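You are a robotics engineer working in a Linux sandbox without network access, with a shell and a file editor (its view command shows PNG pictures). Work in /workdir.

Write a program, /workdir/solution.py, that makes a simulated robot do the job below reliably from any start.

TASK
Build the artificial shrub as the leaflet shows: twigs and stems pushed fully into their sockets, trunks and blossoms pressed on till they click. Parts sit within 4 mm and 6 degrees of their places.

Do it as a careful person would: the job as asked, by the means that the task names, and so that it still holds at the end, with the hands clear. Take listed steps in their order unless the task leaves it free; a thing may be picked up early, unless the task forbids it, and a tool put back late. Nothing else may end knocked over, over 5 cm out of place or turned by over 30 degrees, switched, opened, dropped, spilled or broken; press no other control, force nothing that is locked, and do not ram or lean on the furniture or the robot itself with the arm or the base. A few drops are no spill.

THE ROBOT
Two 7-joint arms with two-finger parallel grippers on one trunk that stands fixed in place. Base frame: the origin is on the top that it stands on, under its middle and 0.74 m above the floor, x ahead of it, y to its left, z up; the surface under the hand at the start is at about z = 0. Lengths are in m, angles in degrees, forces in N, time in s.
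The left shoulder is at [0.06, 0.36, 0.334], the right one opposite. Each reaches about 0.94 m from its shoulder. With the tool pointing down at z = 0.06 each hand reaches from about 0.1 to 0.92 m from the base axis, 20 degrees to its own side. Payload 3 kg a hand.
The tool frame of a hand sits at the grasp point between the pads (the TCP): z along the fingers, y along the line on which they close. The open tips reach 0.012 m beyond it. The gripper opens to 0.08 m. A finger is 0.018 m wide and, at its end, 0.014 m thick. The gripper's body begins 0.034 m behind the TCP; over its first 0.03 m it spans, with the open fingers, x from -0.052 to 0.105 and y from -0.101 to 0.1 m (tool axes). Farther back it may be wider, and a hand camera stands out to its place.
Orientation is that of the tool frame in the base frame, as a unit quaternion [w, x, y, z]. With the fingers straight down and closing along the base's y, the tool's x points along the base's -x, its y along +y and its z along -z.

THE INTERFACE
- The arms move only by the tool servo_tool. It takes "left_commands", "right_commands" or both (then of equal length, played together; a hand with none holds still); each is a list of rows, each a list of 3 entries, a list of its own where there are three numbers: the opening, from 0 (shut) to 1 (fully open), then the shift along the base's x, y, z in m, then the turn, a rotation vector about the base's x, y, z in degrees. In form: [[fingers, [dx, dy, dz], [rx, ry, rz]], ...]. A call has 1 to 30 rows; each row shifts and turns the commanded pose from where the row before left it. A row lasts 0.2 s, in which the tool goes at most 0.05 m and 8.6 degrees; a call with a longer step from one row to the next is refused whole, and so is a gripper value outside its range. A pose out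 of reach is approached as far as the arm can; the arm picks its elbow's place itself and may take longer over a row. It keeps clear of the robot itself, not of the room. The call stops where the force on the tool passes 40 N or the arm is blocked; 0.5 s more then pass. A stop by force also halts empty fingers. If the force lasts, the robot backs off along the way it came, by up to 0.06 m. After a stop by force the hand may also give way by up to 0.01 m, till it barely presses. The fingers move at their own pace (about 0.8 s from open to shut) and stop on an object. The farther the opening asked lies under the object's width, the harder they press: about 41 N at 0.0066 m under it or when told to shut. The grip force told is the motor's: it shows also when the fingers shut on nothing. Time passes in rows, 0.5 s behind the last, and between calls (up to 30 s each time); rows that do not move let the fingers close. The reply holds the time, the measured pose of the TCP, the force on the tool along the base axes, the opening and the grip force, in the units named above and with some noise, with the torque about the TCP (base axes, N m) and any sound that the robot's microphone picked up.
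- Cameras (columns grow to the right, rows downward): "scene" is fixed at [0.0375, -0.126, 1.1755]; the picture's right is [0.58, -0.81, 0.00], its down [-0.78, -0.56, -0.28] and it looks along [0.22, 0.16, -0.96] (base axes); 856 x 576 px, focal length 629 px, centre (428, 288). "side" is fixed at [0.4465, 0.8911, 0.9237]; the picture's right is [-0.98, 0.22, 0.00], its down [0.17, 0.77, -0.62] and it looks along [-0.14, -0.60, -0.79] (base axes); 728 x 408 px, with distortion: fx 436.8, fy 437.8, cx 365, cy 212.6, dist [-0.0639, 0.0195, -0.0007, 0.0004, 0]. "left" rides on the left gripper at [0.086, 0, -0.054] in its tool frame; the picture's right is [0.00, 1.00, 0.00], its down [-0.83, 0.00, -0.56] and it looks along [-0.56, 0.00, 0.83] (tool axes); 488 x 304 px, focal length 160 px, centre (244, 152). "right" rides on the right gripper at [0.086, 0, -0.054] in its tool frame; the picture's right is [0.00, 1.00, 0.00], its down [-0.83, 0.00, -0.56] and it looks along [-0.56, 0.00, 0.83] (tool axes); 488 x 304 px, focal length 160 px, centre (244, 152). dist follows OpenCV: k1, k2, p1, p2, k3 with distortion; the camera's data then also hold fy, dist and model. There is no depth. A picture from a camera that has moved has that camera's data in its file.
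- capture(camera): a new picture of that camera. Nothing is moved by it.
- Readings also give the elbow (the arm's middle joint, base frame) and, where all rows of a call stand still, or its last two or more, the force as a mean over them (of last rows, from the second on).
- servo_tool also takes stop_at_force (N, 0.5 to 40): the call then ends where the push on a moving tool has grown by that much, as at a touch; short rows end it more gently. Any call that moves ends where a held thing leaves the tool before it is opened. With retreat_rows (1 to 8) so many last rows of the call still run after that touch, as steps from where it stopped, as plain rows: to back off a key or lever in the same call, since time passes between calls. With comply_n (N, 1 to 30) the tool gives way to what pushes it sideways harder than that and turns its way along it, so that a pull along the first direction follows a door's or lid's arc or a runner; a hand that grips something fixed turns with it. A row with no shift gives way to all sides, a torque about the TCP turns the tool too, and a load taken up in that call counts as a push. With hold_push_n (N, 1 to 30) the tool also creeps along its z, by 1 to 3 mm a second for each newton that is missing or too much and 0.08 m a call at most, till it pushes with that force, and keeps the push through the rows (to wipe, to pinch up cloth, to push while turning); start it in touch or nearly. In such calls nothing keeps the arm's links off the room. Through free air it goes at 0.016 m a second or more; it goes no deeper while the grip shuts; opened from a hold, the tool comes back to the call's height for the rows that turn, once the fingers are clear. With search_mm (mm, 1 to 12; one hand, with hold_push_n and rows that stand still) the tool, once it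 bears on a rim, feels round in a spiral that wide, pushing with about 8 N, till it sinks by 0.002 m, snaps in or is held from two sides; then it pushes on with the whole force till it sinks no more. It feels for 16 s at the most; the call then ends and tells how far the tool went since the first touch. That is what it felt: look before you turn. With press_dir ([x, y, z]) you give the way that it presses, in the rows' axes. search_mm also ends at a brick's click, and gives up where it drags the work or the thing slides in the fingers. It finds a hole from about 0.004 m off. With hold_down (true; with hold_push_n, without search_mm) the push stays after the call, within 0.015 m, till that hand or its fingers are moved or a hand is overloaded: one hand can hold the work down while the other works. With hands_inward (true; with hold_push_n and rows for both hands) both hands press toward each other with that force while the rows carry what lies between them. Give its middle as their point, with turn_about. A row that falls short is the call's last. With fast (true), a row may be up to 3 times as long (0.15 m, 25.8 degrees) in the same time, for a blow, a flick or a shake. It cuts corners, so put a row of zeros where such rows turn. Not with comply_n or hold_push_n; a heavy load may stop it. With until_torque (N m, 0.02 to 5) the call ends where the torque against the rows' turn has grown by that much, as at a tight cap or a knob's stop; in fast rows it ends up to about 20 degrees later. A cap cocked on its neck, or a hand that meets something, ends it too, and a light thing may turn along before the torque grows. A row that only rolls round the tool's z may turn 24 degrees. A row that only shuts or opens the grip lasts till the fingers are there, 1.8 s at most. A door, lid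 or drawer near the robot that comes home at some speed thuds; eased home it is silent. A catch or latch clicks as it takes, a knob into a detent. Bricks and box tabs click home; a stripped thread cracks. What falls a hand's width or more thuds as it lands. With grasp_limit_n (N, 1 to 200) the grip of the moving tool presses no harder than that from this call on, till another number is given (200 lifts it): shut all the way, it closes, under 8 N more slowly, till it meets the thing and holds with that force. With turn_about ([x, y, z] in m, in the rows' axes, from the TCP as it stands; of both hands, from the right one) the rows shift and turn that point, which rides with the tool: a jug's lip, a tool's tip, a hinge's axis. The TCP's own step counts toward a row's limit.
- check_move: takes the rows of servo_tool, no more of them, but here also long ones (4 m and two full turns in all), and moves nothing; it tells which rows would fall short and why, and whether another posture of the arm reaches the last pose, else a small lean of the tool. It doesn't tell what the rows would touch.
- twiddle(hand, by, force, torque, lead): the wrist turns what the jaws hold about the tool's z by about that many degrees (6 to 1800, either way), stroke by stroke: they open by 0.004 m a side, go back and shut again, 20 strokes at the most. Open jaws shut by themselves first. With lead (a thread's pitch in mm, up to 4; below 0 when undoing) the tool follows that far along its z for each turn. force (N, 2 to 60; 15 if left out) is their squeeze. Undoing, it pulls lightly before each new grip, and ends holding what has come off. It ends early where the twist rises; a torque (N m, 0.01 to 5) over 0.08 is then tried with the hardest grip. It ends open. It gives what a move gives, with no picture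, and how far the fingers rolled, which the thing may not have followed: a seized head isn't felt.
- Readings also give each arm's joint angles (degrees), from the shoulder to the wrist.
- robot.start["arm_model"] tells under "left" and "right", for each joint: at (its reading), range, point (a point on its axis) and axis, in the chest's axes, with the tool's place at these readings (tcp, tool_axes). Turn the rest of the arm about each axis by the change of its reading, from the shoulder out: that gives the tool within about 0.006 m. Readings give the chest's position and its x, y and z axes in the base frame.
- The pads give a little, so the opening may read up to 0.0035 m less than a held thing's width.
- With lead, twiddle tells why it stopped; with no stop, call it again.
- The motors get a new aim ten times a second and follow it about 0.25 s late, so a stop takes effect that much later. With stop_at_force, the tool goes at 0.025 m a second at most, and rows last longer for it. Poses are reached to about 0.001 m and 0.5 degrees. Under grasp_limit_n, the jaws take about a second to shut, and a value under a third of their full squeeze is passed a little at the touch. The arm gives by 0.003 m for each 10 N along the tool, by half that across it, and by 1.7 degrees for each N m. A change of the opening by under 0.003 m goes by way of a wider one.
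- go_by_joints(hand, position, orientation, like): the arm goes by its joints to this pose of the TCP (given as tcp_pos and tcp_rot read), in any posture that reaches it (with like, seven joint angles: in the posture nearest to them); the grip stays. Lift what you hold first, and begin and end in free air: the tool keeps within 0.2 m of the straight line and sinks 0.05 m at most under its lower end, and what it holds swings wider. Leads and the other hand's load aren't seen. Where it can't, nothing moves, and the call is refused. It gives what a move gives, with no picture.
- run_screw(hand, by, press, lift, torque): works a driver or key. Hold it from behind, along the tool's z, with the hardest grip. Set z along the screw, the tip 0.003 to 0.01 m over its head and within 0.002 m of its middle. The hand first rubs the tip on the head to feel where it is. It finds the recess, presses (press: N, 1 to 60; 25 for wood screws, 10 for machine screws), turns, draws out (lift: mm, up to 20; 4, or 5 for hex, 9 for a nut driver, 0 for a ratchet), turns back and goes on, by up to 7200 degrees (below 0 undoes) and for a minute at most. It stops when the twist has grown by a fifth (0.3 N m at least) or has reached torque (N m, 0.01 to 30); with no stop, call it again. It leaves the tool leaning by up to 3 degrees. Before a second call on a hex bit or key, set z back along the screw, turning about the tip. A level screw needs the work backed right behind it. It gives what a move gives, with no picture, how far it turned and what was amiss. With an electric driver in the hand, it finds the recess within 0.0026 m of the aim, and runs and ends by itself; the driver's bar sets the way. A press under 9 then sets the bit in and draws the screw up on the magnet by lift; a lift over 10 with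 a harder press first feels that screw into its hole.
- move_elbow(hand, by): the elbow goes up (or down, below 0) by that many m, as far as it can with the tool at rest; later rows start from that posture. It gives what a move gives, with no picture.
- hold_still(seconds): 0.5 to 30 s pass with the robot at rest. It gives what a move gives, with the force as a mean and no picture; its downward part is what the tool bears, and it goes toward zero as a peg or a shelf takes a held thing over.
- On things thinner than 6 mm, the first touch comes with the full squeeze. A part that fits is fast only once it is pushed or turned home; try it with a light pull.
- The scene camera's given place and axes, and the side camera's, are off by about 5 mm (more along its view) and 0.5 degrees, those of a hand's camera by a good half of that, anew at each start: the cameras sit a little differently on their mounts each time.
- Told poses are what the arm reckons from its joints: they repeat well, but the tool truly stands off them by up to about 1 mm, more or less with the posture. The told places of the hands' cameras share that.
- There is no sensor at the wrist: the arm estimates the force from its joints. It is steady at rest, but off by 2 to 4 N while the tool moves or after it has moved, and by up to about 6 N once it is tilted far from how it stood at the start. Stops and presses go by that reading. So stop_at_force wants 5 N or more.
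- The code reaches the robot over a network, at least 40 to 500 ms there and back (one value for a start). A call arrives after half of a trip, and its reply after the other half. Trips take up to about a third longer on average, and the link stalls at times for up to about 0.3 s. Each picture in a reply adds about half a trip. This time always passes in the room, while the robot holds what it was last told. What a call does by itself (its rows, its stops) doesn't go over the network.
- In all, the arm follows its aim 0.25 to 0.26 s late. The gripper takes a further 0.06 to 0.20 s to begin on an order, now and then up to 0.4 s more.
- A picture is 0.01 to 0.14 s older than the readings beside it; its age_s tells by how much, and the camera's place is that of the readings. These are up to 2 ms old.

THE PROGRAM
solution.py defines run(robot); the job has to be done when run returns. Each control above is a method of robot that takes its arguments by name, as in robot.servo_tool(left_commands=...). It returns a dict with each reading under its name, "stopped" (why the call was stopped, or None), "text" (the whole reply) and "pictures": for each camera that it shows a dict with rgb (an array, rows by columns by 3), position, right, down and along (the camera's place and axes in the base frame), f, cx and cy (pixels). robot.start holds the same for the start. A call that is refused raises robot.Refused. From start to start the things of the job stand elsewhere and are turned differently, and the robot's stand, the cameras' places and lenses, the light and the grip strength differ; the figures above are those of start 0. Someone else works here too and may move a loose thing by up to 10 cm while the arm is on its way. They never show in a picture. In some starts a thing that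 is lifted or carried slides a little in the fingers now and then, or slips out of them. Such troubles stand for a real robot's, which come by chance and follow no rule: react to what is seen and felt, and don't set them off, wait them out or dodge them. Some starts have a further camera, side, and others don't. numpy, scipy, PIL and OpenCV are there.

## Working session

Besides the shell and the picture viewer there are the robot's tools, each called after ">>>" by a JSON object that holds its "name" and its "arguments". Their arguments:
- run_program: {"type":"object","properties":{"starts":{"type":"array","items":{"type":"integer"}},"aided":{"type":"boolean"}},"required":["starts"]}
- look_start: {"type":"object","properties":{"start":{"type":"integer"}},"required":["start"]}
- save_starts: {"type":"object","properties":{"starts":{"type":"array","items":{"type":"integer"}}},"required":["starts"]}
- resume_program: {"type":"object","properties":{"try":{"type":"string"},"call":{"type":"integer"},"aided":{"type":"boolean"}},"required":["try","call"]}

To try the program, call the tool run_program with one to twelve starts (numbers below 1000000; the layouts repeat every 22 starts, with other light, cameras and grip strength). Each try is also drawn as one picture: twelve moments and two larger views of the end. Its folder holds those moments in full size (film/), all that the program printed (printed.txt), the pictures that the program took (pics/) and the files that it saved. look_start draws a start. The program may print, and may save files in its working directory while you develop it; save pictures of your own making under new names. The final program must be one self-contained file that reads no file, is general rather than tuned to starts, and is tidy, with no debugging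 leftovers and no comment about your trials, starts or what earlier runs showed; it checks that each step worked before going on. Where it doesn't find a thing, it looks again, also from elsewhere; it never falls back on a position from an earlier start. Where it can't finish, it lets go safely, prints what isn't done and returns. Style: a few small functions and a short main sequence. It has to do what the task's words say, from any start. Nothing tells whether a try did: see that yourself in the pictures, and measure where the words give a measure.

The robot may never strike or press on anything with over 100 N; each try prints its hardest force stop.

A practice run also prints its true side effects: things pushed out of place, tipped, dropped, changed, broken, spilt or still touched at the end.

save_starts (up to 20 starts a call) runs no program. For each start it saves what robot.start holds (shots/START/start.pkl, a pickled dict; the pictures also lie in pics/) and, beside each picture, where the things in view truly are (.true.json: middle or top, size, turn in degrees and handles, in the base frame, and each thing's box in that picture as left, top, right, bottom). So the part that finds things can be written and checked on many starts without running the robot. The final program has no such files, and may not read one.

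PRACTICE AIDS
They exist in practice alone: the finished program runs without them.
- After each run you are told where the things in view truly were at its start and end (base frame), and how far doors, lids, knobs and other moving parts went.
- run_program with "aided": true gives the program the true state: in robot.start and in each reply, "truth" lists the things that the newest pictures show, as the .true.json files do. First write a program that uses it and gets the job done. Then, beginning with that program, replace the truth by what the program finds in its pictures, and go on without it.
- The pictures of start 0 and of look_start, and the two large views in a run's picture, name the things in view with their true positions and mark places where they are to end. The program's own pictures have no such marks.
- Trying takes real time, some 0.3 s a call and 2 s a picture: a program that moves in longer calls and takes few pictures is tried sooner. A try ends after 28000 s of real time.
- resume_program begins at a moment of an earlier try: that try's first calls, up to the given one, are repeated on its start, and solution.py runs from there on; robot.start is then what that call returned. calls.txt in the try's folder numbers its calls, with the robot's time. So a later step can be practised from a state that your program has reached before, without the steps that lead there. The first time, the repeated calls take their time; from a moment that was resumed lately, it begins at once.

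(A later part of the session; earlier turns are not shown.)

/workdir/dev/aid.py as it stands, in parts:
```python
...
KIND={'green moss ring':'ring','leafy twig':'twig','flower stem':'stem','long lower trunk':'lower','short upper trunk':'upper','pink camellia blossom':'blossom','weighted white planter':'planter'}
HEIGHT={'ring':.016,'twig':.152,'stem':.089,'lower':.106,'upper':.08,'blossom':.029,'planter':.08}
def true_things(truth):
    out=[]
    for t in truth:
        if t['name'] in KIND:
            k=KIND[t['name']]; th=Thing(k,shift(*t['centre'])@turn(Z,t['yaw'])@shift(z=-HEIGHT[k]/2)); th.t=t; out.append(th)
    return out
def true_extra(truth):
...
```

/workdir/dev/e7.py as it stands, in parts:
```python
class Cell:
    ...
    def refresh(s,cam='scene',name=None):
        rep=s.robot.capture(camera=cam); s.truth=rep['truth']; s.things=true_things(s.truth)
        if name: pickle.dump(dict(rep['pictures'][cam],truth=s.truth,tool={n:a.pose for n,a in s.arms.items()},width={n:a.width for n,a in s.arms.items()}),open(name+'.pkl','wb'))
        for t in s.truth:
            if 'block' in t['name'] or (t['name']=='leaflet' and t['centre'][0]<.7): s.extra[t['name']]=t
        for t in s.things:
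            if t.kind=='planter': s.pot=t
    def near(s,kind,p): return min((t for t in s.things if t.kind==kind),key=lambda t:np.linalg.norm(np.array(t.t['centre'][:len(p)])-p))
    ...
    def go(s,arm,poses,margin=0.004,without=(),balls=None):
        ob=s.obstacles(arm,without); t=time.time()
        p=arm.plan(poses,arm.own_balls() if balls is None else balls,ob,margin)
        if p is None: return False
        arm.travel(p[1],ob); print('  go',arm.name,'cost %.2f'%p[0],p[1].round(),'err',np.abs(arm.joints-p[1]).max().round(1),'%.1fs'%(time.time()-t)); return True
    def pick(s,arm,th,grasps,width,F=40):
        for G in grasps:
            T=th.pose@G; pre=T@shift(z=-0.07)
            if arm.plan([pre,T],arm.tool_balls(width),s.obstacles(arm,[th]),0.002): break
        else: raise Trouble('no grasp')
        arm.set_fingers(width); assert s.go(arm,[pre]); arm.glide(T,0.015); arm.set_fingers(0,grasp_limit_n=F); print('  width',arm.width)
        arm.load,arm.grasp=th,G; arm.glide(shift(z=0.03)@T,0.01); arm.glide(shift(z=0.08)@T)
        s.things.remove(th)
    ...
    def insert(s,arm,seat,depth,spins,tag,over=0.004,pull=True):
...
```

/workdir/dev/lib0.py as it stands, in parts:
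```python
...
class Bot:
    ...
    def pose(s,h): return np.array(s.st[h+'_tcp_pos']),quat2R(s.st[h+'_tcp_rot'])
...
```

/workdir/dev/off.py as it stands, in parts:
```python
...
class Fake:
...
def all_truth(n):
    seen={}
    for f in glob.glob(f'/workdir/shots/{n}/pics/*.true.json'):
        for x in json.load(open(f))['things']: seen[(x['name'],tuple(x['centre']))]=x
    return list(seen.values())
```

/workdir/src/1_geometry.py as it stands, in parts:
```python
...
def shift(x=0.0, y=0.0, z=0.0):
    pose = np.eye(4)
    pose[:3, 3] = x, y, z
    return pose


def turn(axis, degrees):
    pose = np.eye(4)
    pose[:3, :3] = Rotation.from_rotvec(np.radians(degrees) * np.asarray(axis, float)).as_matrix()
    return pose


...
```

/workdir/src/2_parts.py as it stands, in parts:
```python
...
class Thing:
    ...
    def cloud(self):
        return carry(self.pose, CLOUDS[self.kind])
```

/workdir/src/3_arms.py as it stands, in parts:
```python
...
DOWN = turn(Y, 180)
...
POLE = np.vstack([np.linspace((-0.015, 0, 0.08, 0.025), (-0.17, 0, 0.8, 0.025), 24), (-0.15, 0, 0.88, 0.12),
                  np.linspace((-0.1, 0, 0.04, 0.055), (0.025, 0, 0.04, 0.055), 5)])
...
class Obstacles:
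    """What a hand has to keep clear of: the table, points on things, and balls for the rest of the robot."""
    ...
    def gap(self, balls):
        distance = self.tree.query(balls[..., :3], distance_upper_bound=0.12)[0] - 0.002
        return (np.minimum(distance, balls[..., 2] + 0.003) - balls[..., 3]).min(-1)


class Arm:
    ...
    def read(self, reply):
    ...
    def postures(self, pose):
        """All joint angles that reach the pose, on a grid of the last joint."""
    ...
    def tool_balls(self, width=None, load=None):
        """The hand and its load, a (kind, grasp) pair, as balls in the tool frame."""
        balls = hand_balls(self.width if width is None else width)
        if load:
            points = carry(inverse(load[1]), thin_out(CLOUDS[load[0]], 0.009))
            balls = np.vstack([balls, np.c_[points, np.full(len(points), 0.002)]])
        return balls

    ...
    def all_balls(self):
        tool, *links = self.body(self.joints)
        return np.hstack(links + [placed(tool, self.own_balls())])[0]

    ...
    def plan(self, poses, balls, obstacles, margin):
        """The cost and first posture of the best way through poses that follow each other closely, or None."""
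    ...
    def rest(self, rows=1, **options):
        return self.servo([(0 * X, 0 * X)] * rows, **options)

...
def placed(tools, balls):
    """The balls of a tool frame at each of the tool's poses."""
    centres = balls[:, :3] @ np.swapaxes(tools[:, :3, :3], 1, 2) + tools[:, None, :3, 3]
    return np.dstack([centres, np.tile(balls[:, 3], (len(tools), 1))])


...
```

```bash
cd /workdir && cat src/3_arms.py && cat dev/aid.py dev/e7.py dev/off.py dev/mont.py dev/build.sh
```

```text
# ---------------------------------------------------------------- the arms

DOWN = turn(Y, 180)
UPPER_ARM, FOREARM, WRIST_TO_TCP = np.array([[0.0825, 0, 0.316], [-0.0825, 0, 0.384], [-0.088, 0, 0.207]])
POLE = np.vstack([np.linspace((-0.015, 0, 0.08, 0.025), (-0.17, 0, 0.8, 0.025), 24), (-0.15, 0, 0.88, 0.12),
                  np.linspace((-0.1, 0, 0.04, 0.055), (0.025, 0, 0.04, 0.055), 5)])


def about(axis, radians):
    return Rotation.from_rotvec(np.multiply.outer(radians, axis)).as_matrix()


def hand_balls(width):
    """The hand as balls (x, y, z, radius) in the tool frame."""
    balls = [(x, y, -0.046, 0.013) for x in (-0.008, 0.008) for y in np.linspace(-0.09, 0.09, 11)]
    balls += [(0, y, -0.063, 0.026) for y in np.linspace(-0.078, 0.078, 7)]
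    balls += [(0, y, -0.088, 0.03) for y in np.linspace(-0.075, 0.075, 7)]
    balls += [(-0.038, 0, -0.056, 0.019), (-0.038, 0, -0.072, 0.019), (0.093, 0, -0.065, 0.019),
              (0.066, 0, -0.076, 0.009), (0.048, 0, -0.083, 0.009), (0, 0.07, -0.125, 0.03), (0, -0.07, -0.125, 0.03)]
    balls += [(0, 0, z, 0.048) for z in (-0.14, -0.175, -0.21, -0.25)]
    for side in (-1, 1):
        balls += [(x, side * (width / 2 + 0.007), z, 0.0072) for x in (-0.003, 0.003) for z in (0.0055, -0.004)]
        balls += [(0, side * (width / 2 + 0.013), -0.016, 0.011), (0, side * (width / 2 + 0.017), -0.027, 0.012)]
    return np.array(balls)


def gap_between(a, b):
    """Least gap between two sets of balls; the first may be a stack of sets."""
    distance = np.sqrt(np.maximum((a[..., :3] ** 2).sum(-1)[..., None] + (b[..., :3] ** 2).sum(-1)[..., None, :]
                                  - 2 * a[..., :3] @ np.swapaxes(b[..., :3], -1, -2), 0))
    return (distance - a[..., 3, None] - b[..., None, :, 3]).min((-1, -2))


class Obstacles:
    """What a hand has to keep clear of: the table, points on things, and balls for the rest of the robot."""

    def __init__(self, points, balls):
        self.tree, self.balls = cKDTree(points), balls

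    def gap(self, balls):
        distance = self.tree.query(balls[..., :3], distance_upper_bound=0.12)[0] - 0.002
        return (np.minimum(distance, balls[..., 2] + 0.003) - balls[..., 3]).min(-1)


class Arm:
    def __init__(self, robot, name):
        self.robot, self.name = robot, name
        model = robot.start['arm_model'][name]
        self.low, self.high = np.array(model['range']).T
        self.shoulder = np.add(robot.start['chest position'], model['point'][0])
        self.mirror = np.sign(model['axis'][0][2])
        self.signs = np.where(np.arange(7) % 2, 1, self.mirror)
        self.opening, self.load, self.grasp = 1.0, None, None
        self.read(robot.start)

    def read(self, reply):
        self.pose = shift(*reply[self.name + '_tcp_pos'])
        self.pose[:3, :3] = Rotation.from_quat(np.roll(reply[self.name + '_tcp_rot'], -1)).as_matrix()
        self.joints = np.array(reply[self.name + '_joint angles'])
        self.width = reply[self.name + '_grip_width']
        self.force = np.array(reply[self.name + '_contact_force'])
        if self.load:
            self.load.pose = self.pose @ inverse(self.grasp)
        return reply

    def postures(self, pose):
        """All joint angles that reach the pose, on a grid of the last joint."""
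        a7 = np.radians(np.arange(self.low[6] + 2, self.high[6], 4)) * self.mirror
        r6 = pose[:3, :3] @ about(Z, -a7)
        wrist = pose[:3, 3] - r6 @ WRIST_TO_TCP - self.shoulder
        l1, l2 = np.linalg.norm(UPPER_ARM), np.linalg.norm(FOREARM)
        with np.errstate(invalid='ignore', divide='ignore'):
            a4 = (np.arccos(((wrist ** 2).sum(1) - l1 ** 2 - l2 ** 2) / (2 * l1 * l2))
                  + np.arcsin(UPPER_ARM[0] / l1) - np.arcsin(FOREARM[0] / l2))
            ux = UPPER_ARM[0] * np.cos(a4) - UPPER_ARM[2] * np.sin(a4) + FOREARM[0]
            uz = UPPER_ARM[0] * np.sin(a4) + UPPER_ARM[2] * np.cos(a4) + FOREARM[2]
            v = np.einsum('nji,nj->ni', r6, wrist)
            a5 = np.arcsin(-v[:, 1] / ux)
        found = np.flatnonzero(np.isfinite(a5))
        if not len(found):
            return np.empty((0, 7))
        a5 = np.r_[a5[found], np.pi - a5[found]]
        a4, a7, r6, ux, uz, v = (value[np.r_[found, found]] for value in (a4, a7, r6, ux, uz, v))
        a6 = np.arctan2(ux * np.cos(a5), uz) - np.arctan2(v[:, 0], v[:, 2])
        r3 = r6 @ about(Y, -a6) @ about(Z, -a5) @ about(Y, -a4)
        a1, a2 = np.arctan2(r3[:, 1, 2], r3[:, 0, 2]), np.arccos(np.clip(r3[:, 2, 2], -1, 1))
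        a3 = np.arctan2(r3[:, 2, 1], -r3[:, 2, 0])
        q = np.vstack([np.c_[a1, a2, a3, a4, a5, a6, a7], np.c_[a1 + np.pi, -a2, a3 + np.pi, a4, a5, a6, a7]])
        middle = (self.low + self.high) / 2
        q = (np.degrees(q) * self.signs - middle + 180) % 360 - 180 + middle
        return q[self.leeway(q) > 3]

    def leeway(self, q):
        return np.minimum(q - self.low, self.high - q).min(-1)

    def body(self, q):
        """For each row of joint angles: the tool's pose, and balls for the column, upper arm and forearm."""
        a = np.radians(np.atleast_2d(q)) * self.signs
        r2 = about(Z, a[:, 0]) @ about(Y, a[:, 1])
        r3 = r2 @ about(Z, a[:, 2])
        r4 = r3 @ about(Y, a[:, 3])
        r5 = r4 @ about(Z, a[:, 4])
        r6 = r5 @ about(Y, a[:, 5])
        shoulder = np.tile(self.shoulder, (len(a), 1))
        elbow = shoulder + r3 @ UPPER_ARM
        wrist = elbow + r4 @ FOREARM
        tool = np.tile(np.eye(4), (len(a), 1, 1))
        tool[:, :3, :3], tool[:, :3, 3] = r6 @ about(Z, a[:, 6]), wrist + r6 @ WRIST_TO_TCP

        def balls(origin, axes, *rows):
            rows = np.array(rows) * (1, self.mirror, 1, 1)
            return np.dstack([origin[:, None] + rows[:, :3] @ np.swapaxes(axes, 1, 2), np.tile(rows[:, 3], (len(a), 1))])

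        column = balls(shoulder, np.tile(np.eye(3), (len(a), 1, 1)), (-0.07, 0, -0.3, 0.09), (0, 0, -0.29, 0.075),
                       (0, 0, -0.23, 0.065), (0, 0, -0.17, 0.06), (0, 0, -0.11, 0.062), (0, 0, -0.06, 0.065))
        turret = balls(shoulder, about(Z, a[:, 0]), (0, -0.07, 0, 0.062), (0, 0.07, 0, 0.062), (0, 0, 0, 0.06))
        upper = np.hstack([balls(shoulder, r2, (0, 0.03, 0.07, 0.06), (0, 0, 0.13, 0.06), (0, 0, 0.19, 0.06)),
                           balls(elbow, r3, (-0.06, 0, -0.07, 0.062), (0, -0.055, 0, 0.06), (0, 0.055, 0, 0.06),
                                 (0, 0, 0, 0.06))])
        fore = np.hstack([balls(wrist, r5, (0, 0, -0.3, 0.062), (0, 0, -0.24, 0.06), (0, 0.03, -0.19, 0.055),
                                (0, 0.07, -0.14, 0.04), (0, 0.08, -0.1, 0.04), (0, 0.08, -0.05, 0.045),
                                (0, 0.075, 0, 0.055), (0, 0.01, 0, 0.053)),
                          balls(wrist, r6, (-0.045, 0, 0, 0.052))])
        return tool, np.hstack([column, turret]), upper, fore

    def tool_balls(self, width=None, load=None):
        """The hand and its load, a (kind, grasp) pair, as balls in the tool frame."""
        balls = hand_balls(self.width if width is None else width)
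        if load:
            points = carry(inverse(load[1]), thin_out(CLOUDS[load[0]], 0.009))
            balls = np.vstack([balls, np.c_[points, np.full(len(points), 0.002)]])
        return balls

    def own_balls(self):
        return self.tool_balls(load=self.load and (self.load.kind, self.grasp))

    def all_balls(self):
        tool, *links = self.body(self.joints)
        return np.hstack(links + [placed(tool, self.own_balls())])[0]

    def gaps(self, q, balls, obstacles):
        """The least gap, for each row of joint angles, with these balls riding on the tool."""
        tool, column, upper, fore = self.body(q)
        hand = placed(tool, balls)
        links = np.hstack([upper, fore])
        return np.min([obstacles.gap(hand), obstacles.gap(links) - 0.01,
                       gap_between(np.hstack([links, hand]), obstacles.balls) - 0.01,
                       gap_between(hand, np.hstack([column, upper])), gap_between(fore[:, 3:], column) + 0.01,
                       gap_between(hand[:, balls[:, 2] > -0.12], fore[:, :6]) + 0.02], axis=0)

    def plan(self, poses, balls, obstacles, margin):
        """The cost and first posture of the best way through poses that follow each other closely, or None."""
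        q = first = self.postures(poses[0])
        if not len(q) or obstacles.gap(placed(np.array(poses), balls)).min() < margin:
            return None
        cost = np.abs(q - self.joints).mean(1) / 100 - self.body(q)[2][:, -1, 2]
        chain = [q]
        for pose in poses[1:]:
            options = self.postures(pose)
            if not len(options):
                return None
            distance = np.abs(q[:, None] - options).max(-1)
            q = options[distance.argmin(1)]
            cost += np.where(distance.min(1) > 30, np.inf, distance.min(1) / 60)
            chain.append(q)
        chain = np.array(chain)
        cost += np.maximum(20 - self.leeway(chain).min(0), 0) ** 2 / 150
        for i in np.argsort(cost)[:24:2]:
            if np.isfinite(cost[i]) and self.gaps(chain[:, i], balls, obstacles).min() > margin:
                return cost[i], first[i]
        return None

    def route(self, goal, obstacles):
        """Joint waypoints to the goal, by growing a tree from each end and shortening what they find."""
        balls, ends = self.own_balls(), np.array([self.joints, goal])
        end_gaps = self.gaps(ends, balls, obstacles) - 0.003

        def free(a, b):
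            q = np.linspace(a, b, int(np.abs(b - a).max() / 2.5) + 2)
            path = self.body(q)[0][:, :3, 3]
            strays = np.linalg.norm(path - np.linspace(path[0], path[-1], len(q)), axis=1).max() > 0.12
            if strays or path[:, 2].min() < min(path[0, 2], path[-1, 2]) - 0.035:
                return False
            needed = np.minimum((end_gaps + np.abs(q[:, None] - ends).max(-1) * 0.0008).min(1), 0.03)
            return all((self.gaps(q[part], balls, obstacles) > needed[part]).all()
                       for part in (np.s_[2::6], np.s_[:]) if len(q[part]))

        paths = [[[ends[0]]], [[ends[1]]]]
        for step in range(1500):
            own, other = paths[step % 2], paths[1 - step % 2]
            newest = own[-1]
            for path in sorted(other, key=lambda p: np.abs(p[-1] - newest[-1]).sum())[:2]:
                if free(newest[-1], path[-1]):
                    way = newest + path[::-1]
                    return shorten(way[::-1] if step % 2 else way, free)[1:]
            aim = RANDOM.uniform(self.low + 8, self.high - 8)
            if RANDOM.random() < 0.7:
                aim = np.clip(ends[0] + RANDOM.random() * (ends[1] - ends[0]) + RANDOM.normal(0, 20, 7),
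                              self.low + 5, self.high - 5)
            path = min(other, key=lambda p: np.abs(p[-1] - aim).sum())
            new = path[-1] + (aim - path[-1]) * min(1, RANDOM.uniform(10, 50) / np.abs(aim - path[-1]).max())
            if free(path[-1], new):
                other.append(path + [new])
        raise Trouble(f'no free way for the {self.name} arm')

    def travel(self, goal, obstacles):
        """Go by the joints to a posture, round the obstacles."""
        for _ in range(4):
            try:
                for q in self.route(goal, obstacles):
                    pose = self.body(q)[0][0]
                    reply = self.read(self.robot.go_by_joints(
                        hand=self.name, position=pose[:3, 3].tolist(), like=q.tolist(),
                        orientation=np.roll(Rotation.from_matrix(pose[:3, :3]).as_quat(), 1).tolist()))
                    if reply['stopped']:
                        raise Trouble(reply['stopped'])
                    if np.abs(self.joints - q).max() > 5:
                        break
                else:
                    return
            except self.robot.Refused as refusal:
                print('refused', refusal, self.joints, q)
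        raise Trouble(f'the {self.name} arm did not get to its place')

    def servo(self, rows, **options):
        rows = [[self.opening, list(map(float, step)), list(map(float, spin))] for step, spin in rows]
        return self.read(self.robot.servo_tool(**{self.name + '_commands': rows}, **options))

    def glide(self, pose, step=0.03, **options):
        """Move the tool in a straight line."""
        way, spin = pose[:3, 3] - self.pose[:3, 3], rotation_between(self.pose, pose)
        count = int(min(max(np.linalg.norm(way) / step, np.linalg.norm(spin) / 6) + 1, 30))
        return self.servo([(way / count, spin / count)] * count, **options)

    def rest(self, rows=1, **options):
        return self.servo([(0 * X, 0 * X)] * rows, **options)

    def set_fingers(self, width, **options):
        self.opening = float(np.clip(width / 0.08, 0, 1))
        return self.rest(**options)


def placed(tools, balls):
    """The balls of a tool frame at each of the tool's poses."""
    centres = balls[:, :3] @ np.swapaxes(tools[:, :3, :3], 1, 2) + tools[:, None, :3, 3]
    return np.dstack([centres, np.tile(balls[:, 3], (len(tools), 1))])


def shorten(way, free):
    for _ in range(2):
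        dense = [q for a, b in zip(way, way[1:]) for q in (a, (a + b) / 2)] + [way[-1]]
        way, at = [dense[0]], 0
        while at < len(dense) - 1:
            at = next(i for i in range(len(dense) - 1, at, -1) if i == at + 1 or free(dense[at], dense[i]))
            way.append(dense[at])
        way.reverse()
    return way


# ---- development aids
import time, pickle
np.set_printoptions(precision=4,suppress=True,linewidth=200)
KIND={'green moss ring':'ring','leafy twig':'twig','flower stem':'stem','long lower trunk':'lower','short upper trunk':'upper','pink camellia blossom':'blossom','weighted white planter':'planter'}
HEIGHT={'ring':.016,'twig':.152,'stem':.089,'lower':.106,'upper':.08,'blossom':.029,'planter':.08}
def true_things(truth):
    out=[]
    for t in truth:
        if t['name'] in KIND:
            k=KIND[t['name']]; th=Thing(k,shift(*t['centre'])@turn(Z,t['yaw'])@shift(z=-HEIGHT[k]/2)); th.t=t; out.append(th)
    return out
def true_extra(truth):
    pts=[]
    for t in truth:
        T=shift(t['centre'][0],t['centre'][1],0)@turn(Z,t['yaw'])
        if t['name']=='leaflet':
            g=np.mgrid[-.21:.211:.01,0:1.01:.03].reshape(2,-1).T
            pts.append(carry(T,np.c_[g[:,0],-.0965+.15*g[:,1],.265*g[:,1]]))
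        if 'block' in t['name']:
            s=t['size']; g=np.mgrid[-s[0]/2:s[0]/2+.001:.005,-s[1]/2:s[1]/2+.001:.005].reshape(2,-1).T
            pts.append(carry(T,np.c_[g,np.full(len(g),s[2])]))
    return pts
def extra_text(rep):
    return ' | '.join(l for l in rep['text'].split('\n') if not l.startswith(('left_','right_','chest','clock','right joints','left joints')))[:300]
class Cell:
    def __init__(s,robot):
        s.robot=robot; s.arms={n:Arm(robot,n) for n in('left','right')}; s.extra={}; s.refresh()
    def refresh(s,cam='scene',name=None):
        rep=s.robot.capture(camera=cam); s.truth=rep['truth']; s.things=true_things(s.truth)
        if name: pickle.dump(dict(rep['pictures'][cam],truth=s.truth,tool={n:a.pose for n,a in s.arms.items()},width={n:a.width for n,a in s.arms.items()}),open(name+'.pkl','wb'))
        for t in s.truth:
            if 'block' in t['name'] or (t['name']=='leaflet' and t['centre'][0]<.7): s.extra[t['name']]=t
        for t in s.things:
            if t.kind=='planter': s.pot=t
    def near(s,kind,p): return min((t for t in s.things if t.kind==kind),key=lambda t:np.linalg.norm(np.array(t.t['centre'][:len(p)])-p))
    def obstacles(s,arm,without=()):
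        other=[a for a in s.arms.values() if a is not arm][0]
        pts=[t.cloud() for t in s.things+[s.pot] if t not in without and t.t['tilt']==0]+true_extra(s.extra.values())+[t.cloud() for t in s.built]
        return Obstacles(np.vstack(pts),np.vstack([POLE,other.all_balls()]))
    def go(s,arm,poses,margin=0.004,without=(),balls=None):
        ob=s.obstacles(arm,without); t=time.time()
        p=arm.plan(poses,arm.own_balls() if balls is None else balls,ob,margin)
        if p is None: return False
        arm.travel(p[1],ob); print('  go',arm.name,'cost %.2f'%p[0],p[1].round(),'err',np.abs(arm.joints-p[1]).max().round(1),'%.1fs'%(time.time()-t)); return True
    def pick(s,arm,th,grasps,width,F=40):
        for G in grasps:
            T=th.pose@G; pre=T@shift(z=-0.07)
            if arm.plan([pre,T],arm.tool_balls(width),s.obstacles(arm,[th]),0.002): break
        else: raise Trouble('no grasp')
        arm.set_fingers(width); assert s.go(arm,[pre]); arm.glide(T,0.015); arm.set_fingers(0,grasp_limit_n=F); print('  width',arm.width)
        arm.load,arm.grasp=th,G; arm.glide(shift(z=0.03)@T,0.01); arm.glide(shift(z=0.08)@T)
        s.things.remove(th)
    def tell(s,arm,kind,tag,name=None):
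        s.refresh(arm.name,name); t=s.near(kind,arm.pose[:3,3]+arm.pose[:3,2]*0.03); s.things.remove(t)
        print('  ',tag,'w',arm.width,'F',arm.force,'rel',(carry(inverse(arm.pose),t.t['centre'])*1000).round(1),t.t['centre'],t.t['yaw'],t.t['tilt'],'pot',s.pot.t['centre'],s.pot.t['yaw'],s.pot.t['tilt'])
    def insert(s,arm,seat,depth,spins,tag,over=0.004,pull=True):
        th=arm.load
        for sp in spins:
            T=seat@turn(Z,sp)@arm.grasp; ax=seat[:3,2]
            at=lambda d:shift(*(ax*d))@T
            ob=s.obstacles(arm)
            if arm.plan([at(depth+.04),at(0)],arm.tool_balls(),ob,0.002) and s.go(arm,[at(depth+.04)]): break
        else: raise Trouble('no insertion')
        arm.glide(at(depth+0.004)); s.tell(arm,th.kind,'before spin %d'%sp,tag+'_before')
        d=depth+0.004
        while d>-over:
            d-=0.002 if d<0.0061 else 0.004
            rep=arm.glide(at(d),0.002); r2=arm.rest(3); print('    d %.1f at %.1f'%(d*1000,(arm.pose[:3,3]-T[:3,3])@ax*1000),'Fax %.1f'%(arm.force@ax),arm.force,extra_text(rep),extra_text(r2))
            if arm.force@ax>9: break
        s.tell(arm,th.kind,'pushed',tag+'_in')
        if pull:
            for i in range(2):
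                rep=arm.glide(shift(*(ax*0.0015))@arm.pose,0.001); arm.rest(3); print('    pull at %.1f'%((arm.pose[:3,3]-T[:3,3])@ax*1000),'Fax %.1f'%(arm.force@ax),extra_text(rep))
            s.tell(arm,th.kind,'pulled'); arm.glide(T,0.001)
        arm.load=None; arm.set_fingers(arm.width+0.02); s.tell(arm,th.kind,'let go'); arm.glide(arm.pose@shift(z=-0.06)); s.built.append(th)
def run(robot):
    c=Cell(robot); c.built=[]; L,R=c.arms['left'],c.arms['right']
    c.pot=Thing('planter',shift(.32,-.15,0)@turn(Z,-90)); c.pot.t=dict(tilt=0,centre=0,yaw=0)
    low=shift(.32,-.15,.058)@turn(Z,90)
    tg=[shift(z=0.13)@turn(Z,a)@DOWN for a in (90,-90)]
    for i,(xy,arm) in enumerate((((.447,-.186),R),((.385,.253),L),((.385,.161),L),((.385,.069),L))):
        c.refresh(); print('twig',i)
        c.pick(arm,c.near('twig',xy),tg,0.048)
        c.insert(arm,low@TWIG_MOUTHS[[1,0,3,2][i]]@shift(z=-0.02),0.02,(0,180,90,270,45,135,225,315),f'twig{i}')
        c.go(arm,[shift(.35,.5*(1 if arm is L else -1),.45)@DOWN])
import glob,json,pickle,time
for f in sorted(glob.glob('/workdir/src/*.py')): exec(compile(open(f).read(),f,'exec'))
exec(open('/workdir/dev/aid.py').read())
exec(open('/workdir/dev/mont.py').read())
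class Fake:
    def __init__(s,n): s.start=pickle.load(open(f'/workdir/shots/{n}/start.pkl','rb'))
def all_truth(n):
    seen={}
    for f in glob.glob(f'/workdir/shots/{n}/pics/*.true.json'):
        for x in json.load(open(f))['things']: seen[(x['name'],tuple(x['centre']))]=x
    return list(seen.values())
import sys,pickle,cv2,numpy as np
def mont(ims,cols,out):
    h=max(i.shape[0] for i in ims); w=max(i.shape[1] for i in ims)
    ims=[cv2.copyMakeBorder(i,0,h-i.shape[0],0,w-i.shape[1],0) for i in ims]
    while len(ims)%cols: ims.append(np.zeros((h,w,3),np.uint8))
    cv2.imwrite(out,np.vstack([np.hstack(ims[i:i+cols]) for i in range(0,len(ims),cols)]))
def load(f): return pickle.load(open(f,'rb'))
def bgr(p,s=1,flip=False,crop=None,gamma=1):
    im=np.ascontiguousarray(p['rgb'][:,:,::-1])
    if crop: im=im[crop[1]:crop[3],crop[0]:crop[2]]
    if flip: im=im[::-1,::-1]
    if gamma!=1: im=(255*(im/255.)**gamma).astype(np.uint8)
    return cv2.resize(im,None,fx=s,fy=s,interpolation=cv2.INTER_CUBIC)
def proj(p,X):
    d=np.asarray(X,float)-p['position']; z=d@p['along']
    return np.stack([p['cx']+p['f']*(d@p['right'])/z,p['cy']+p['f']*(d@p['down'])/z],-1)
def rectify(p,o,u,v,ur,vr,ppm=5,gamma=0.55,grid=10):
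    U,V=np.meshgrid(np.arange(ur[0],ur[1],1/ppm),np.arange(vr[1],vr[0],-1/ppm))
    X=np.asarray(o)+U[...,None]*np.asarray(u)/1000+V[...,None]*np.asarray(v)/1000
    m=(proj(p,X)-0.5).astype(np.float32)
    im=cv2.remap(bgr(p,gamma=gamma),m[...,0],m[...,1],cv2.INTER_CUBIC)
    ov=im.copy()
    for a in range(int(np.ceil(ur[0]/grid))*grid,ur[1],grid):
        x=int((a-ur[0])*ppm); cv2.line(ov,(x,0),(x,9999),(255,255,0),1); cv2.putText(im,str(a),(x+1,12),0,0.4,(0,255,255),1)
    for a in range(int(np.ceil(vr[0]/grid))*grid,vr[1],grid):
        y=int((vr[1]-a)*ppm); cv2.line(ov,(0,y),(9999,y),(255,255,0),1); cv2.putText(im,str(a),(1,y-2),0,0.4,(0,255,255),1)
    return cv2.addWeighted(im,0.75,ov,0.25,0)
def hz(a): return np.array([np.cos(np.radians(a)),np.sin(np.radians(a)),0])
#!/bin/bash
cd /workdir; cat src/*.py "$@" > solution.py; python3 -c "import ast;ast.parse(open('solution.py').read())"
```

View /workdir/start0/pics/000_scene.png

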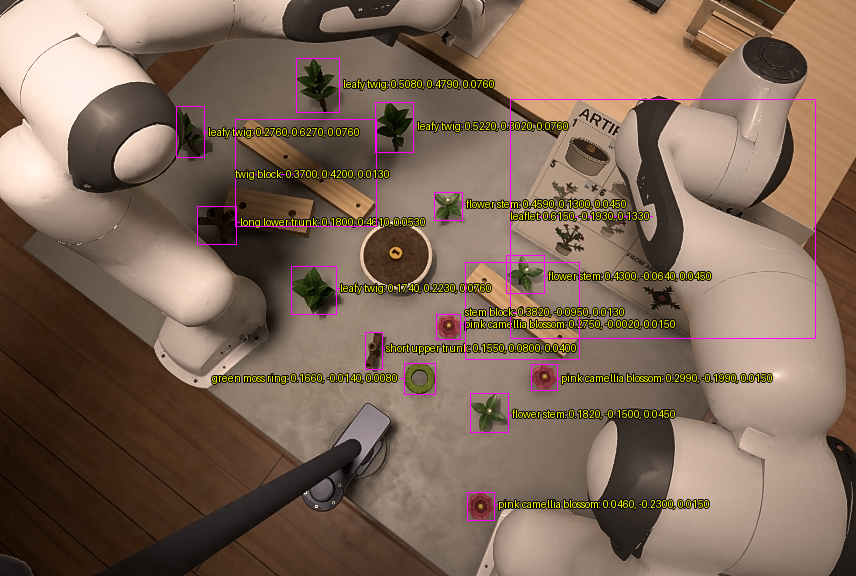

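```bash
cd /workdir && python3 - <<'E'
exec(open('dev/off.py').read())
for n in range(22):
    tr=all_truth(n)
    print('---',n,' '.join('%s(%.2f,%.2f,%s%s)'%(KIND.get(t['name'],t['name'][:9])[:9],t['centre'][0],t['centre'][1],'b' if t['name'] in KIND and t['centre'][2]-HEIGHT[KIND[t['name']]]/2>0.004 else '', 'T%d'%t['tilt'] if t['tilt'] else '') for t in sorted(tr,key=lambda t:t['name']) if t['centre'][0]<0.75))
print(all_truth(0)[0])
E
```

```text
--- 0 stem(0.46,0.13,) stem(0.43,-0.06,) stem(0.18,-0.15,) ring(0.17,-0.01,) leaflet(0.61,-0.19,) twig(0.28,0.63,) twig(0.51,0.48,) twig(0.17,0.22,) twig(0.52,0.30,) lower(0.18,0.46,) blossom(0.28,-0.00,) blossom(0.30,-0.20,) blossom(0.05,-0.23,) upper(0.15,0.08,) stem bloc(0.38,-0.10,) twig bloc(0.37,0.42,)
--- 1 stem(0.25,-0.18,) stem(0.25,-0.02,) stem(0.40,-0.18,) ring(0.41,-0.36,) leaflet(0.61,-0.26,) twig(0.51,0.52,) twig(0.21,0.49,) twig(0.41,0.40,) twig(0.37,0.23,b) lower(0.15,0.21,) blossom(0.15,-0.22,) blossom(0.46,0.06,) blossom(0.31,-0.29,) upper(0.15,0.07,) stem bloc(0.36,-0.11,) twig bloc(0.37,0.37,)
--- 2 stem(0.44,-0.51,) stem(0.15,-0.21,) stem(0.20,-0.40,) ring(0.40,-0.62,) leaflet(0.60,-0.43,) twig(0.49,0.35,) twig(0.51,0.18,) twig(0.36,0.06,b) twig(0.47,-0.10,) lower(0.12,0.16,) blossom(0.16,-0.03,) blossom(0.45,-0.41,) blossom(0.22,-0.58,) upper(0.15,-0.12,) stem bloc(0.36,-0.39,) planter(0.32,-0.15,)
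--- 3 stem(0.27,-0.26,) stem(0.07,-0.21,) stem(0.37,-0.45,) ring(0.28,-0.43,) leaflet(0.60,-0.41,) twig(0.38,0.46,) twig(0.35,0.25,b) twig(0.46,0.12,) twig(0.14,0.02,) lower(0.07,0.22,) blossom(0.46,-0.13,) blossom(0.17,-0.14,) blossom(0.20,-0.53,) upper(0.44,-0.01,) stem bloc(0.39,-0.32,) planter(0.32,-0.05,)
--- 4 stem(0.24,-0.30,) stem(0.45,-0.21,) stem(0.38,-0.53,) ring(0.27,-0.43,) leaflet(0.62,-0.39,) twig(0.43,0.43,) twig(0.17,0.01,) twig(0.39,0.24,) twig(0.48,-0.04,) lower(0.10,0.19,) blossom(0.16,-0.17,) blossom(0.19,-0.45,) blossom(0.45,-0.38,) upper(0.27,0.34,) stem bloc(0.36,-0.29,)
--- 5 stem(0.49,0.01,) stem(0.13,-0.13,) stem(0.39,-0.31,) ring(0.28,-0.31,) leaflet(0.62,-0.28,) twig(0.41,0.57,) twig(0.37,0.36,b) twig(0.47,0.24,) twig(0.26,0.51,) lower(0.18,0.23,) blossom(0.17,-0.25,) blossom(0.25,-0.07,) blossom(0.45,-0.13,) upper(0.14,0.05,) stem bloc(0.36,-0.18,)
--- 6 stem(0.43,-0.34,) stem(0.38,-0.52,T72) stem(0.24,-0.55,) ring(0.12,-0.60,) leaflet(0.60,-0.44,) twig(0.38,0.31,) twig(0.46,0.18,b) twig(0.49,0.09,b) twig(0.51,0.00,b) lower(0.23,0.26,) blossom(0.17,-0.18,) blossom(0.44,-0.23,) blossom(0.22,-0.30,) upper(0.17,0.06,) twig bloc(0.47,0.14,) planter(0.32,-0.15,)
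--- 7 stem(0.26,-0.12,) stem(0.45,-0.02,) stem(0.39,-0.30,) ring(0.44,-0.12,) leaflet(0.62,-0.20,) twig(0.54,0.58,) twig(0.36,0.46,b) twig(0.46,0.09,) twig(0.12,0.14,) lower(0.12,0.49,T113) blossom(0.16,-0.25,) blossom(0.46,-0.21,) blossom(0.16,0.04,) upper(0.44,0.20,) twig bloc(0.35,0.41,)
--- 8 stem(0.30,0.02,) stem(0.36,-0.33,) stem(0.42,-0.04,) ring(0.21,-0.07,) leaflet(0.60,-0.20,) twig(0.22,0.63,) twig(0.56,0.52,) twig(0.46,0.09,) twig(0.39,0.34,) lower(0.13,0.49,) blossom(0.17,0.18,) blossom(0.14,-0.25,) blossom(0.18,-0.17,) upper(0.15,0.07,) stem bloc(0.33,-0.08,) planter(0.32,0.15,)
--- 9 stem(0.21,-0.21,) stem(0.36,-0.30,b) stem(0.14,-0.49,) ring(0.45,-0.29,) leaflet(0.61,-0.36,) twig(0.39,0.49,) twig(0.55,0.25,) twig(0.46,-0.06,) twig(0.37,0.08,b) lower(0.26,0.34,) blossom(0.17,0.03,) blossom(0.17,-0.07,) blossom(0.45,-0.42,) upper(0.14,0.20,) stem bloc(0.36,-0.30,) planter(0.32,-0.05,)
--- 10 stem(0.24,-0.36,) stem(0.50,-0.01,) stem(0.13,-0.13,) ring(0.21,-0.27,) leaflet(0.61,-0.30,) twig(0.34,0.34,) twig(0.52,0.39,) twig(0.47,0.24,b) twig(0.48,0.15,b) lower(0.18,0.13,) blossom(0.26,-0.10,) blossom(0.18,-0.02,) blossom(0.41,-0.38,) upper(0.14,0.23,) stem bloc(0.36,-0.19,) twig bloc(0.47,0.29,)
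--- 11 stem(0.30,0.01,) stem(0.35,-0.30,) stem(0.42,-0.16,b) ring(0.16,-0.25,) leaflet(0.58,-0.25,) twig(0.57,0.46,) twig(0.14,0.15,) twig(0.51,0.28,) twig(0.33,0.58,) lower(0.18,0.53,) blossom(0.04,-0.09,) blossom(0.21,-0.09,) blossom(0.18,0.00,) upper(0.32,0.42,) twig bloc(0.37,0.42,) planter(0.32,0.15,)
--- 12 stem(0.12,-0.09,) stem(0.23,-0.36,) stem(0.40,-0.28,) ring(0.33,-0.46,) leaflet(0.59,-0.38,) twig(0.22,0.41,) twig(0.43,0.28,) twig(0.41,0.11,) twig(0.49,-0.01,) lower(0.09,0.21,) blossom(0.25,-0.20,) blossom(0.07,-0.17,) blossom(0.17,-0.18,) upper(0.19,0.15,) stem bloc(0.35,-0.28,) planter(0.32,-0.05,)
--- 13 stem(0.30,-0.11,) stem(0.29,-0.25,) stem(0.41,-0.36,) ring(0.23,-0.37,) leaflet(0.61,-0.30,) twig(0.54,0.48,) twig(0.51,0.36,b) twig(0.34,0.20,) twig(0.46,0.07,) lower(0.23,0.44,) blossom(0.44,-0.24,) blossom(0.16,-0.06,) blossom(0.05,-0.21,) upper(0.21,0.08,) stem bloc(0.36,-0.19,) planter(0.32,0.05,)
--- 14 stem(0.43,-0.07,) stem(0.20,-0.29,) stem(0.36,-0.28,) ring(0.54,-0.06,) leaflet(0.60,-0.33,) twig(0.53,0.36,) twig(0.17,0.47,) twig(0.39,0.27,) twig(0.50,0.07,) lower(0.20,0.31,) blossom(0.30,-0.44,) blossom(0.18,0.10,) blossom(0.15,-0.07,) upper(0.15,0.20,) stem bloc(0.34,-0.15,) twig bloc(0.35,0.31,)
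--- 15 stem(0.36,-0.30,b) stem(0.44,-0.43,) stem(0.25,-0.38,) ring(0.28,-0.51,) leaflet(0.61,-0.50,) twig(0.39,0.25,b) twig(0.39,0.16,b) twig(0.39,0.07,b) twig(0.45,-0.19,) lower(0.16,-0.04,) blossom(0.18,-0.48,) blossom(0.21,-0.16,) blossom(0.18,-0.27,) upper(0.27,0.28,) stem bloc(0.36,-0.39,) planter(0.32,-0.15,)
--- 16 stem(0.20,-0.51,) stem(0.37,-0.27,b) stem(0.30,-0.52,) ring(0.20,-0.11,) leaflet(0.56,-0.43,) twig(0.42,0.42,) twig(0.37,0.29,b) twig(0.36,0.20,b) twig(0.36,0.11,b) lower(0.15,0.12,) blossom(0.27,-0.20,) blossom(0.18,-0.42,) blossom(0.08,-0.21,) upper(0.46,0.18,) stem bloc(0.37,-0.27,) twig bloc(0.36,0.25,)
--- 17 stem(0.18,0.04,) stem(0.41,-0.10,) stem(0.41,-0.27,) ring(0.14,-0.09,) leaflet(0.58,-0.19,) twig(0.38,0.61,) twig(0.58,0.46,) twig(0.49,0.34,b) twig(0.46,0.25,b) lower(0.14,0.14,) blossom(0.28,-0.01,) blossom(0.29,-0.36,) blossom(0.07,-0.23,) upper(0.21,0.54,) stem bloc(0.36,-0.07,) twig bloc(0.50,0.38,)
--- 18 stem(0.16,0.04,) stem(0.24,-0.12,) stem(0.38,-0.37,) ring(0.21,-0.27,) leaflet(0.62,-0.26,) twig(0.26,0.52,) twig(0.43,0.38,b) twig(0.43,0.29,b) twig(0.46,0.05,) lower(0.12,0.20,) blossom(0.44,-0.12,) blossom(0.09,-0.22,) blossom(0.24,-0.36,) upper(0.26,0.22,) stem bloc(0.36,-0.19,) twig bloc(0.43,0.33,)
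--- 19 stem(0.45,-0.07,) stem(0.09,-0.15,) stem(0.36,-0.25,b) ring(0.28,-0.39,) leaflet(0.61,-0.33,) twig(0.46,0.51,) twig(0.20,0.46,) twig(0.15,0.14,) twig(0.50,0.10,) lower(0.28,0.33,b) blossom(0.12,0.05,) blossom(0.23,-0.20,) blossom(0.44,-0.34,) upper(0.46,0.29,) twig bloc(0.37,0.32,) planter(0.32,0.05,)
--- 20 stem(0.34,-0.37,) stem(0.11,-0.21,) stem(0.39,-0.46,T49) ring(0.14,-0.58,) leaflet(0.58,-0.36,) twig(0.34,0.29,) twig(0.60,0.16,) twig(0.41,0.03,) twig(0.14,-0.09,) lower(0.11,0.19,T72) blossom(0.21,-0.25,) blossom(0.28,-0.45,) blossom(0.36,-0.60,) upper(0.31,0.11,) stem bloc(0.40,-0.39,) planter(0.32,-0.15,)
--- 21 stem(0.50,0.04,) stem(0.30,-0.17,) stem(0.33,-0.45,) ring(0.34,-0.35,) leaflet(0.55,-0.31,) twig(0.54,0.49,) twig(0.28,0.44,) twig(0.48,0.28,b) twig(0.51,0.19,b) lower(0.22,0.24,) blossom(0.19,0.00,) blossom(0.28,-0.07,) blossom(0.06,-0.20,) upper(0.14,0.10,) twig bloc(0.47,0.32,) planter(0.32,0.05,)
{'name': 'green moss ring', 'centre': [0.166, -0.014, 0.008], 'size': [0.054, 0.054, 0.016], 'yaw': -78.0, 'tilt': 0, 'foot_top_z': [0.0, 0.016]}
```

```bash
cd /workdir && python3 - <<'E'
s=open('dev/e7.py').read()
open('dev/cell.py','w').write(s[:s.index('def run(robot)')])
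E
cat > dev/e8.py <<'E'
def run(robot):
    c=Cell(robot); c.built=[]; L,R=c.arms['left'],c.arms['right']
    print(robot.start['text'] if 'text' in robot.start else '', list(robot.start))
    c.pot=Thing('planter',shift(.32,-.15,0)@turn(Z,-90)); c.pot.t=dict(tilt=0,centre=0,yaw=0)
    low=shift(.32,-.15,.058)@turn(Z,90)
    up=low@shift(z=0.106-0.016)
    c.refresh(); print('upper')
    c.pick(L,c.near('upper',(.27,.28)),[shift(z=0.07)@turn(Z,a)@DOWN for a in (0,180)],0.05)
    c.insert(L,up,0.016,(0,180),'upper',over=0.008)
    c.go(L,[shift(.35,.5,.45)@DOWN]); c.refresh(); print([t.t for t in c.things if t.kind in('upper','lower')])
    c.refresh('side','side')
    r=L.rest(); print(list(r)); print(r['text'])
E
dev/build.sh dev/aid.py dev/cell.py dev/e8.py; grep -n -i "click\|sound" -r runs/*/calls.txt runs/*/printed.txt | head; sed -n 25,50p runs/008_start15/calls.txt | cut -c1-200
```

```text
25 35.5 s servo_tool
26 36.6 s servo_tool
27 38.2 s servo_tool
28 38.2 s capture
29 39.9 s servo_tool
30 41.0 s servo_tool
31 41.1 s capture
32 43.8 s servo_tool
33 43.9 s capture
34 45.7 s servo_tool
35 45.8 s capture
36 47.4 s servo_tool
37 47.5 s capture
38 49.1 s servo_tool
39 49.1 s capture
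40 50.8 s servo_tool
41 50.8 s capture
42 52.4 s servo_tool
43 52.5 s capture
44 54.5 s servo_tool
45 55.9 s servo_tool
46 56.0 s capture
47 56.1 s capture
48 57.9 s go_by_joints
```

>>> {"name": "resume_program", "arguments": {"try": "008_start15", "call": 48, "aided": true}}

```text
start 15: the program crashed; ended at 58 s after 2 calls; force stops 0; side effects: none; picture: runs/011_start15/film.png
truly, at the start (base frame, m): green moss ring middle [0.276, -0.51, 0.008], turned -68.0 degrees; leafy twig middle [0.385, 0.253, 0.086], turned -45.0 degrees; leafy twig middle [0.385, 0.161, 0.086], turned -45.0 degrees; leafy twig middle [0.385, 0.069, 0.086], turned -45.0 degrees; leafy twig middle [0.447, -0.186, 0.076], turned -1.0 degrees; flower stem middle [0.36, -0.302, 0.055], turned -45.0 degrees; flower stem middle [0.444, -0.426, 0.045], turned 58.0 degrees; flower stem middle [0.251, -0.376, 0.045], turned 107.0 degrees; long lower trunk middle [0.164, -0.044, 0.053], turned 98.0 degrees; short upper trunk middle [0.273, 0.275, 0.04], turned -113.0 degrees; pink camellia blossom middle [0.18, -0.476, 0.015], turned 128.0 degrees; pink camellia blossom middle [0.206, -0.162, 0.015], turned -154.0 degrees; pink camellia blossom middle [0.184, -0.271, 0.015], turned -16.0 degrees; leaflet middle [0.61, -0.504, 0.133], turned -89.0 degrees; stem block middle [0.36, -0.39, 0.013], turned -90.0 degrees; weighted white planter middle [0.32, -0.15, 0.04], turned -90.0 degrees
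truly, at the end (base frame, m): green moss ring middle [0.319, -0.15, 0.074], turned -68.0 degrees; leafy twig middle [0.385, 0.253, 0.086], turned -45.0 degrees; leafy twig middle [0.385, 0.161, 0.086], turned -45.0 degrees; leafy twig middle [0.385, 0.069, 0.086], turned -45.0 degrees; leafy twig middle [0.447, -0.186, 0.076], turned -1.0 degrees; flower stem middle [0.36, -0.302, 0.055], turned -45.0 degrees; flower stem middle [0.444, -0.426, 0.045], turned 58.0 degrees; flower stem middle [0.251, -0.376, 0.045], turned 107.0 degrees; long lower trunk middle [0.32, -0.15, 0.111], turned 90.0 degrees; short upper trunk middle [0.273, 0.275, 0.04], turned -113.0 degrees; pink camellia blossom middle [0.18, -0.476, 0.015], turned 128.0 degrees; pink camellia blossom middle [0.206, -0.162, 0.015], turned -154.0 degrees; pink camellia blossom middle [0.184, -0.271, 0.015], turned -16.0 degrees; leaflet middle [0.61, -0.504, 0.133], turned -89.0 degrees; stem block middle [0.36, -0.39, 0.013], turned -90.0 degrees; twig block middle [0.385, 0.115, 0.013], turned -90.0 degrees
clock: 57.9
left_tcp_pos: [0.3997, 0.2998, 0.4002]
left_tcp_rot: [0.001, 0.002, 1.0, -0.001]
left_contact_force: [1.3, -1.8, 0.5]
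left_wrist_torque: [0.18, 0.06, -0.1]
left_grip_width: 0.08
left_gripper_force: 0.0
left_joint angles: [13.3, -39.1, -2.7, 144.8, -1.7, 74.3, 11.5]
left_elbow: [-0.071, 0.395, 0.631]
right_tcp_pos: [0.3499, -0.5004, 0.4204]
right_tcp_rot: [0.001, -0.002, 1.0, 0.003]
right_contact_force: [0.1, 1.0, 0.0]
right_wrist_torque: [-0.01, -0.16, 0.03]
right_grip_width: 0.0476
right_gripper_force: 0.0
right_joint angles: [-21.4, -43.7, -3.5, 144.6, -2.1, 79.2, -23.8]
right_elbow: [-0.0898, -0.3071, 0.619]
chest position: [-0.0001, -0.0, 0.3339]
chest axes: [[1.0, -0.0002, 0.0], [0.0002, 1.0, 0.0], [0.0, 0.0, 1.0]] ['stopped', 'text', 'clock', 'left_tcp_pos', 'left_tcp_rot', 'left_contact_force', 'left_wrist_torque', 'left_grip_width', 'left_gripper_force', 'left_joint angles', 'left_elbow', 'right_tcp_pos', 'right_tcp_rot', 'right_contact_force', 'right_wrist_torque', 'right_grip_width', 'right_gripper_force', 'right_joint angles', 'right_elbow', 'chest position', 'chest axes', 'truth', 'pictures', 'arm_model']
upper
Traceback (most recent call last):
  File "solution.py", line 472, in run
    c.pick(L,c.near('upper',(.27,.28)),[shift(z=0.07)@turn(Z,a)@DOWN for a in (0,180)],0.05)
    ~~~~~~^^^^^^^^^^^^^^^^^^^^^^^^^^^^^^^^^^^^^^^^^^^^^^^^^^^^^^^^^^^^^^^^^^^^^^^^^^^^^^^^^^
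  File "solution.py", line 438, in pick
    else: raise Trouble('no grasp')
          ^^^^^^^^^^^^^^^^^^^^^^^^^
<run_path>.Trouble: no grasp
```

```bash
cd /workdir && sed -i 's/for a in (0,180)\],0.05)/for a in (0,180,90,270,45,135,225,315)],0.05)/; s/^    print(robot.start.*$//' dev/e8.py && dev/build.sh dev/aid.py dev/cell.py dev/e8.py
```

```text
(no output)
```

>>> {"name": "resume_program", "arguments": {"try": "008_start15", "call": 48, "aided": true}}

```text
start 15: the program crashed; ended at 58 s after 2 calls; force stops 0; side effects: none; picture: runs/012_start15/film.png
truly, at the start (base frame, m): green moss ring middle [0.276, -0.51, 0.008], turned -68.0 degrees; leafy twig middle [0.385, 0.253, 0.086], turned -45.0 degrees; leafy twig middle [0.385, 0.161, 0.086], turned -45.0 degrees; leafy twig middle [0.385, 0.069, 0.086], turned -45.0 degrees; leafy twig middle [0.447, -0.186, 0.076], turned -1.0 degrees; flower stem middle [0.36, -0.302, 0.055], turned -45.0 degrees; flower stem middle [0.444, -0.426, 0.045], turned 58.0 degrees; flower stem middle [0.251, -0.376, 0.045], turned 107.0 degrees; long lower trunk middle [0.164, -0.044, 0.053], turned 98.0 degrees; short upper trunk middle [0.273, 0.275, 0.04], turned -113.0 degrees; pink camellia blossom middle [0.18, -0.476, 0.015], turned 128.0 degrees; pink camellia blossom middle [0.206, -0.162, 0.015], turned -154.0 degrees; pink camellia blossom middle [0.184, -0.271, 0.015], turned -16.0 degrees; leaflet middle [0.61, -0.504, 0.133], turned -89.0 degrees; stem block middle [0.36, -0.39, 0.013], turned -90.0 degrees; weighted white planter middle [0.32, -0.15, 0.04], turned -90.0 degrees
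truly, at the end (base frame, m): green moss ring middle [0.319, -0.15, 0.074], turned -68.0 degrees; leafy twig middle [0.385, 0.253, 0.086], turned -45.0 degrees; leafy twig middle [0.385, 0.161, 0.086], turned -45.0 degrees; leafy twig middle [0.385, 0.069, 0.086], turned -45.0 degrees; leafy twig middle [0.447, -0.186, 0.076], turned -1.0 degrees; flower stem middle [0.36, -0.302, 0.055], turned -45.0 degrees; flower stem middle [0.444, -0.426, 0.045], turned 58.0 degrees; flower stem middle [0.251, -0.376, 0.045], turned 107.0 degrees; long lower trunk middle [0.32, -0.15, 0.111], turned 90.0 degrees; short upper trunk middle [0.273, 0.275, 0.04], turned -113.0 degrees; pink camellia blossom middle [0.18, -0.476, 0.015], turned 128.0 degrees; pink camellia blossom middle [0.206, -0.162, 0.015], turned -154.0 degrees; pink camellia blossom middle [0.184, -0.271, 0.015], turned -16.0 degrees; leaflet middle [0.61, -0.504, 0.133], turned -89.0 degrees; stem block middle [0.36, -0.39, 0.013], turned -90.0 degrees; twig block middle [0.385, 0.115, 0.013], turned -90.0 degrees
upper
Traceback (most recent call last):
  File "solution.py", line 472, in run
    c.pick(L,c.near('upper',(.27,.28)),[shift(z=0.07)@turn(Z,a)@DOWN for a in (0,180,90,270,45,135,225,315)],0.05)
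    ~~~~~~^^^^^^^^^^^^^^^^^^^^^^^^^^^^^^^^^^^^^^^^^^^^^^^^^^^^^^^^^^^^^^^^^^^^^^^^^^^^^^^^^^^^^^^^^^^^^^^^^^^^^^^^
  File "solution.py", line 438, in pick
    else: raise Trouble('no grasp')
          ^^^^^^^^^^^^^^^^^^^^^^^^^
<run_path>.Trouble: no grasp
```

```bash
cd /workdir && python3 - <<'E'
exec(open('dev/off.py').read())
r=Fake(15); L=Arm(r,'left'); R=Arm(r,'right')
L.joints=np.array([13.3, -39.1, -2.7, 144.8, -1.7, 74.3, 11.5]); R.joints=np.array([-21.4, -43.7, -3.5, 144.6, -2.1, 79.2, -23.8])
tr=all_truth(15); th=true_things(tr); u=[t for t in th if t.kind=='upper'][0]
ob=Obstacles(np.vstack([t.cloud() for t in th if t is not u]+true_extra([t for t in tr if t['centre'][0]<.7])),np.vstack([POLE,R.all_balls()]))
for a in range(0,360,45):
    T=u.pose@shift(z=0.07)@turn(Z,a)@DOWN
    print(a,len(L.postures(T)),len(L.postures(T@shift(z=-.07))),ob.gap(placed(T[None],L.tool_balls(.05))), L.plan([T@shift(z=-.07),T],L.tool_balls(.05),ob,.002))
E
```

```text
0 45 8 [-0.0097] None
45 59 14 [0.0004] None
90 36 8 [0.0317] None
135 46 14 [0.0298] None
180 58 14 [-0.0097] None
225 59 14 [0.0004] None
270 56 16 [-0.0156] None
315 48 14 [0.0103] None
```

```bash
cd /workdir && cat > dev/e8.py <<'E'
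def run(robot):
    c=Cell(robot); c.built=[]; L,R=c.arms['left'],c.arms['right']
    c.pot=Thing('planter',shift(.32,-.15,0)@turn(Z,-90)); c.pot.t=dict(tilt=0,centre=0,yaw=0)
    low=shift(.32,-.15,.058)@turn(Z,90)
    up=low@shift(z=0.106-0.016)
    c.refresh(); print('upper'); 
    c.go(L,[shift(.25,.65,.45)@DOWN]); c.refresh()
    c.pick(R,c.near('upper',(.27,.28)),[shift(z=0.07)@turn(Z,a)@DOWN for a in (0,180,90,270,45,135,225,315)],0.05)
    c.insert(R,up,0.016,(0,180),'upper',over=0.008)
    c.go(R,[shift(.35,-.5,.45)@DOWN]); c.refresh(); print([t.t for t in c.things if t.kind in('upper','lower')])
    c.refresh('side','side')
E
dev/build.sh dev/aid.py dev/cell.py dev/e8.py
```

```text
(no output)
```

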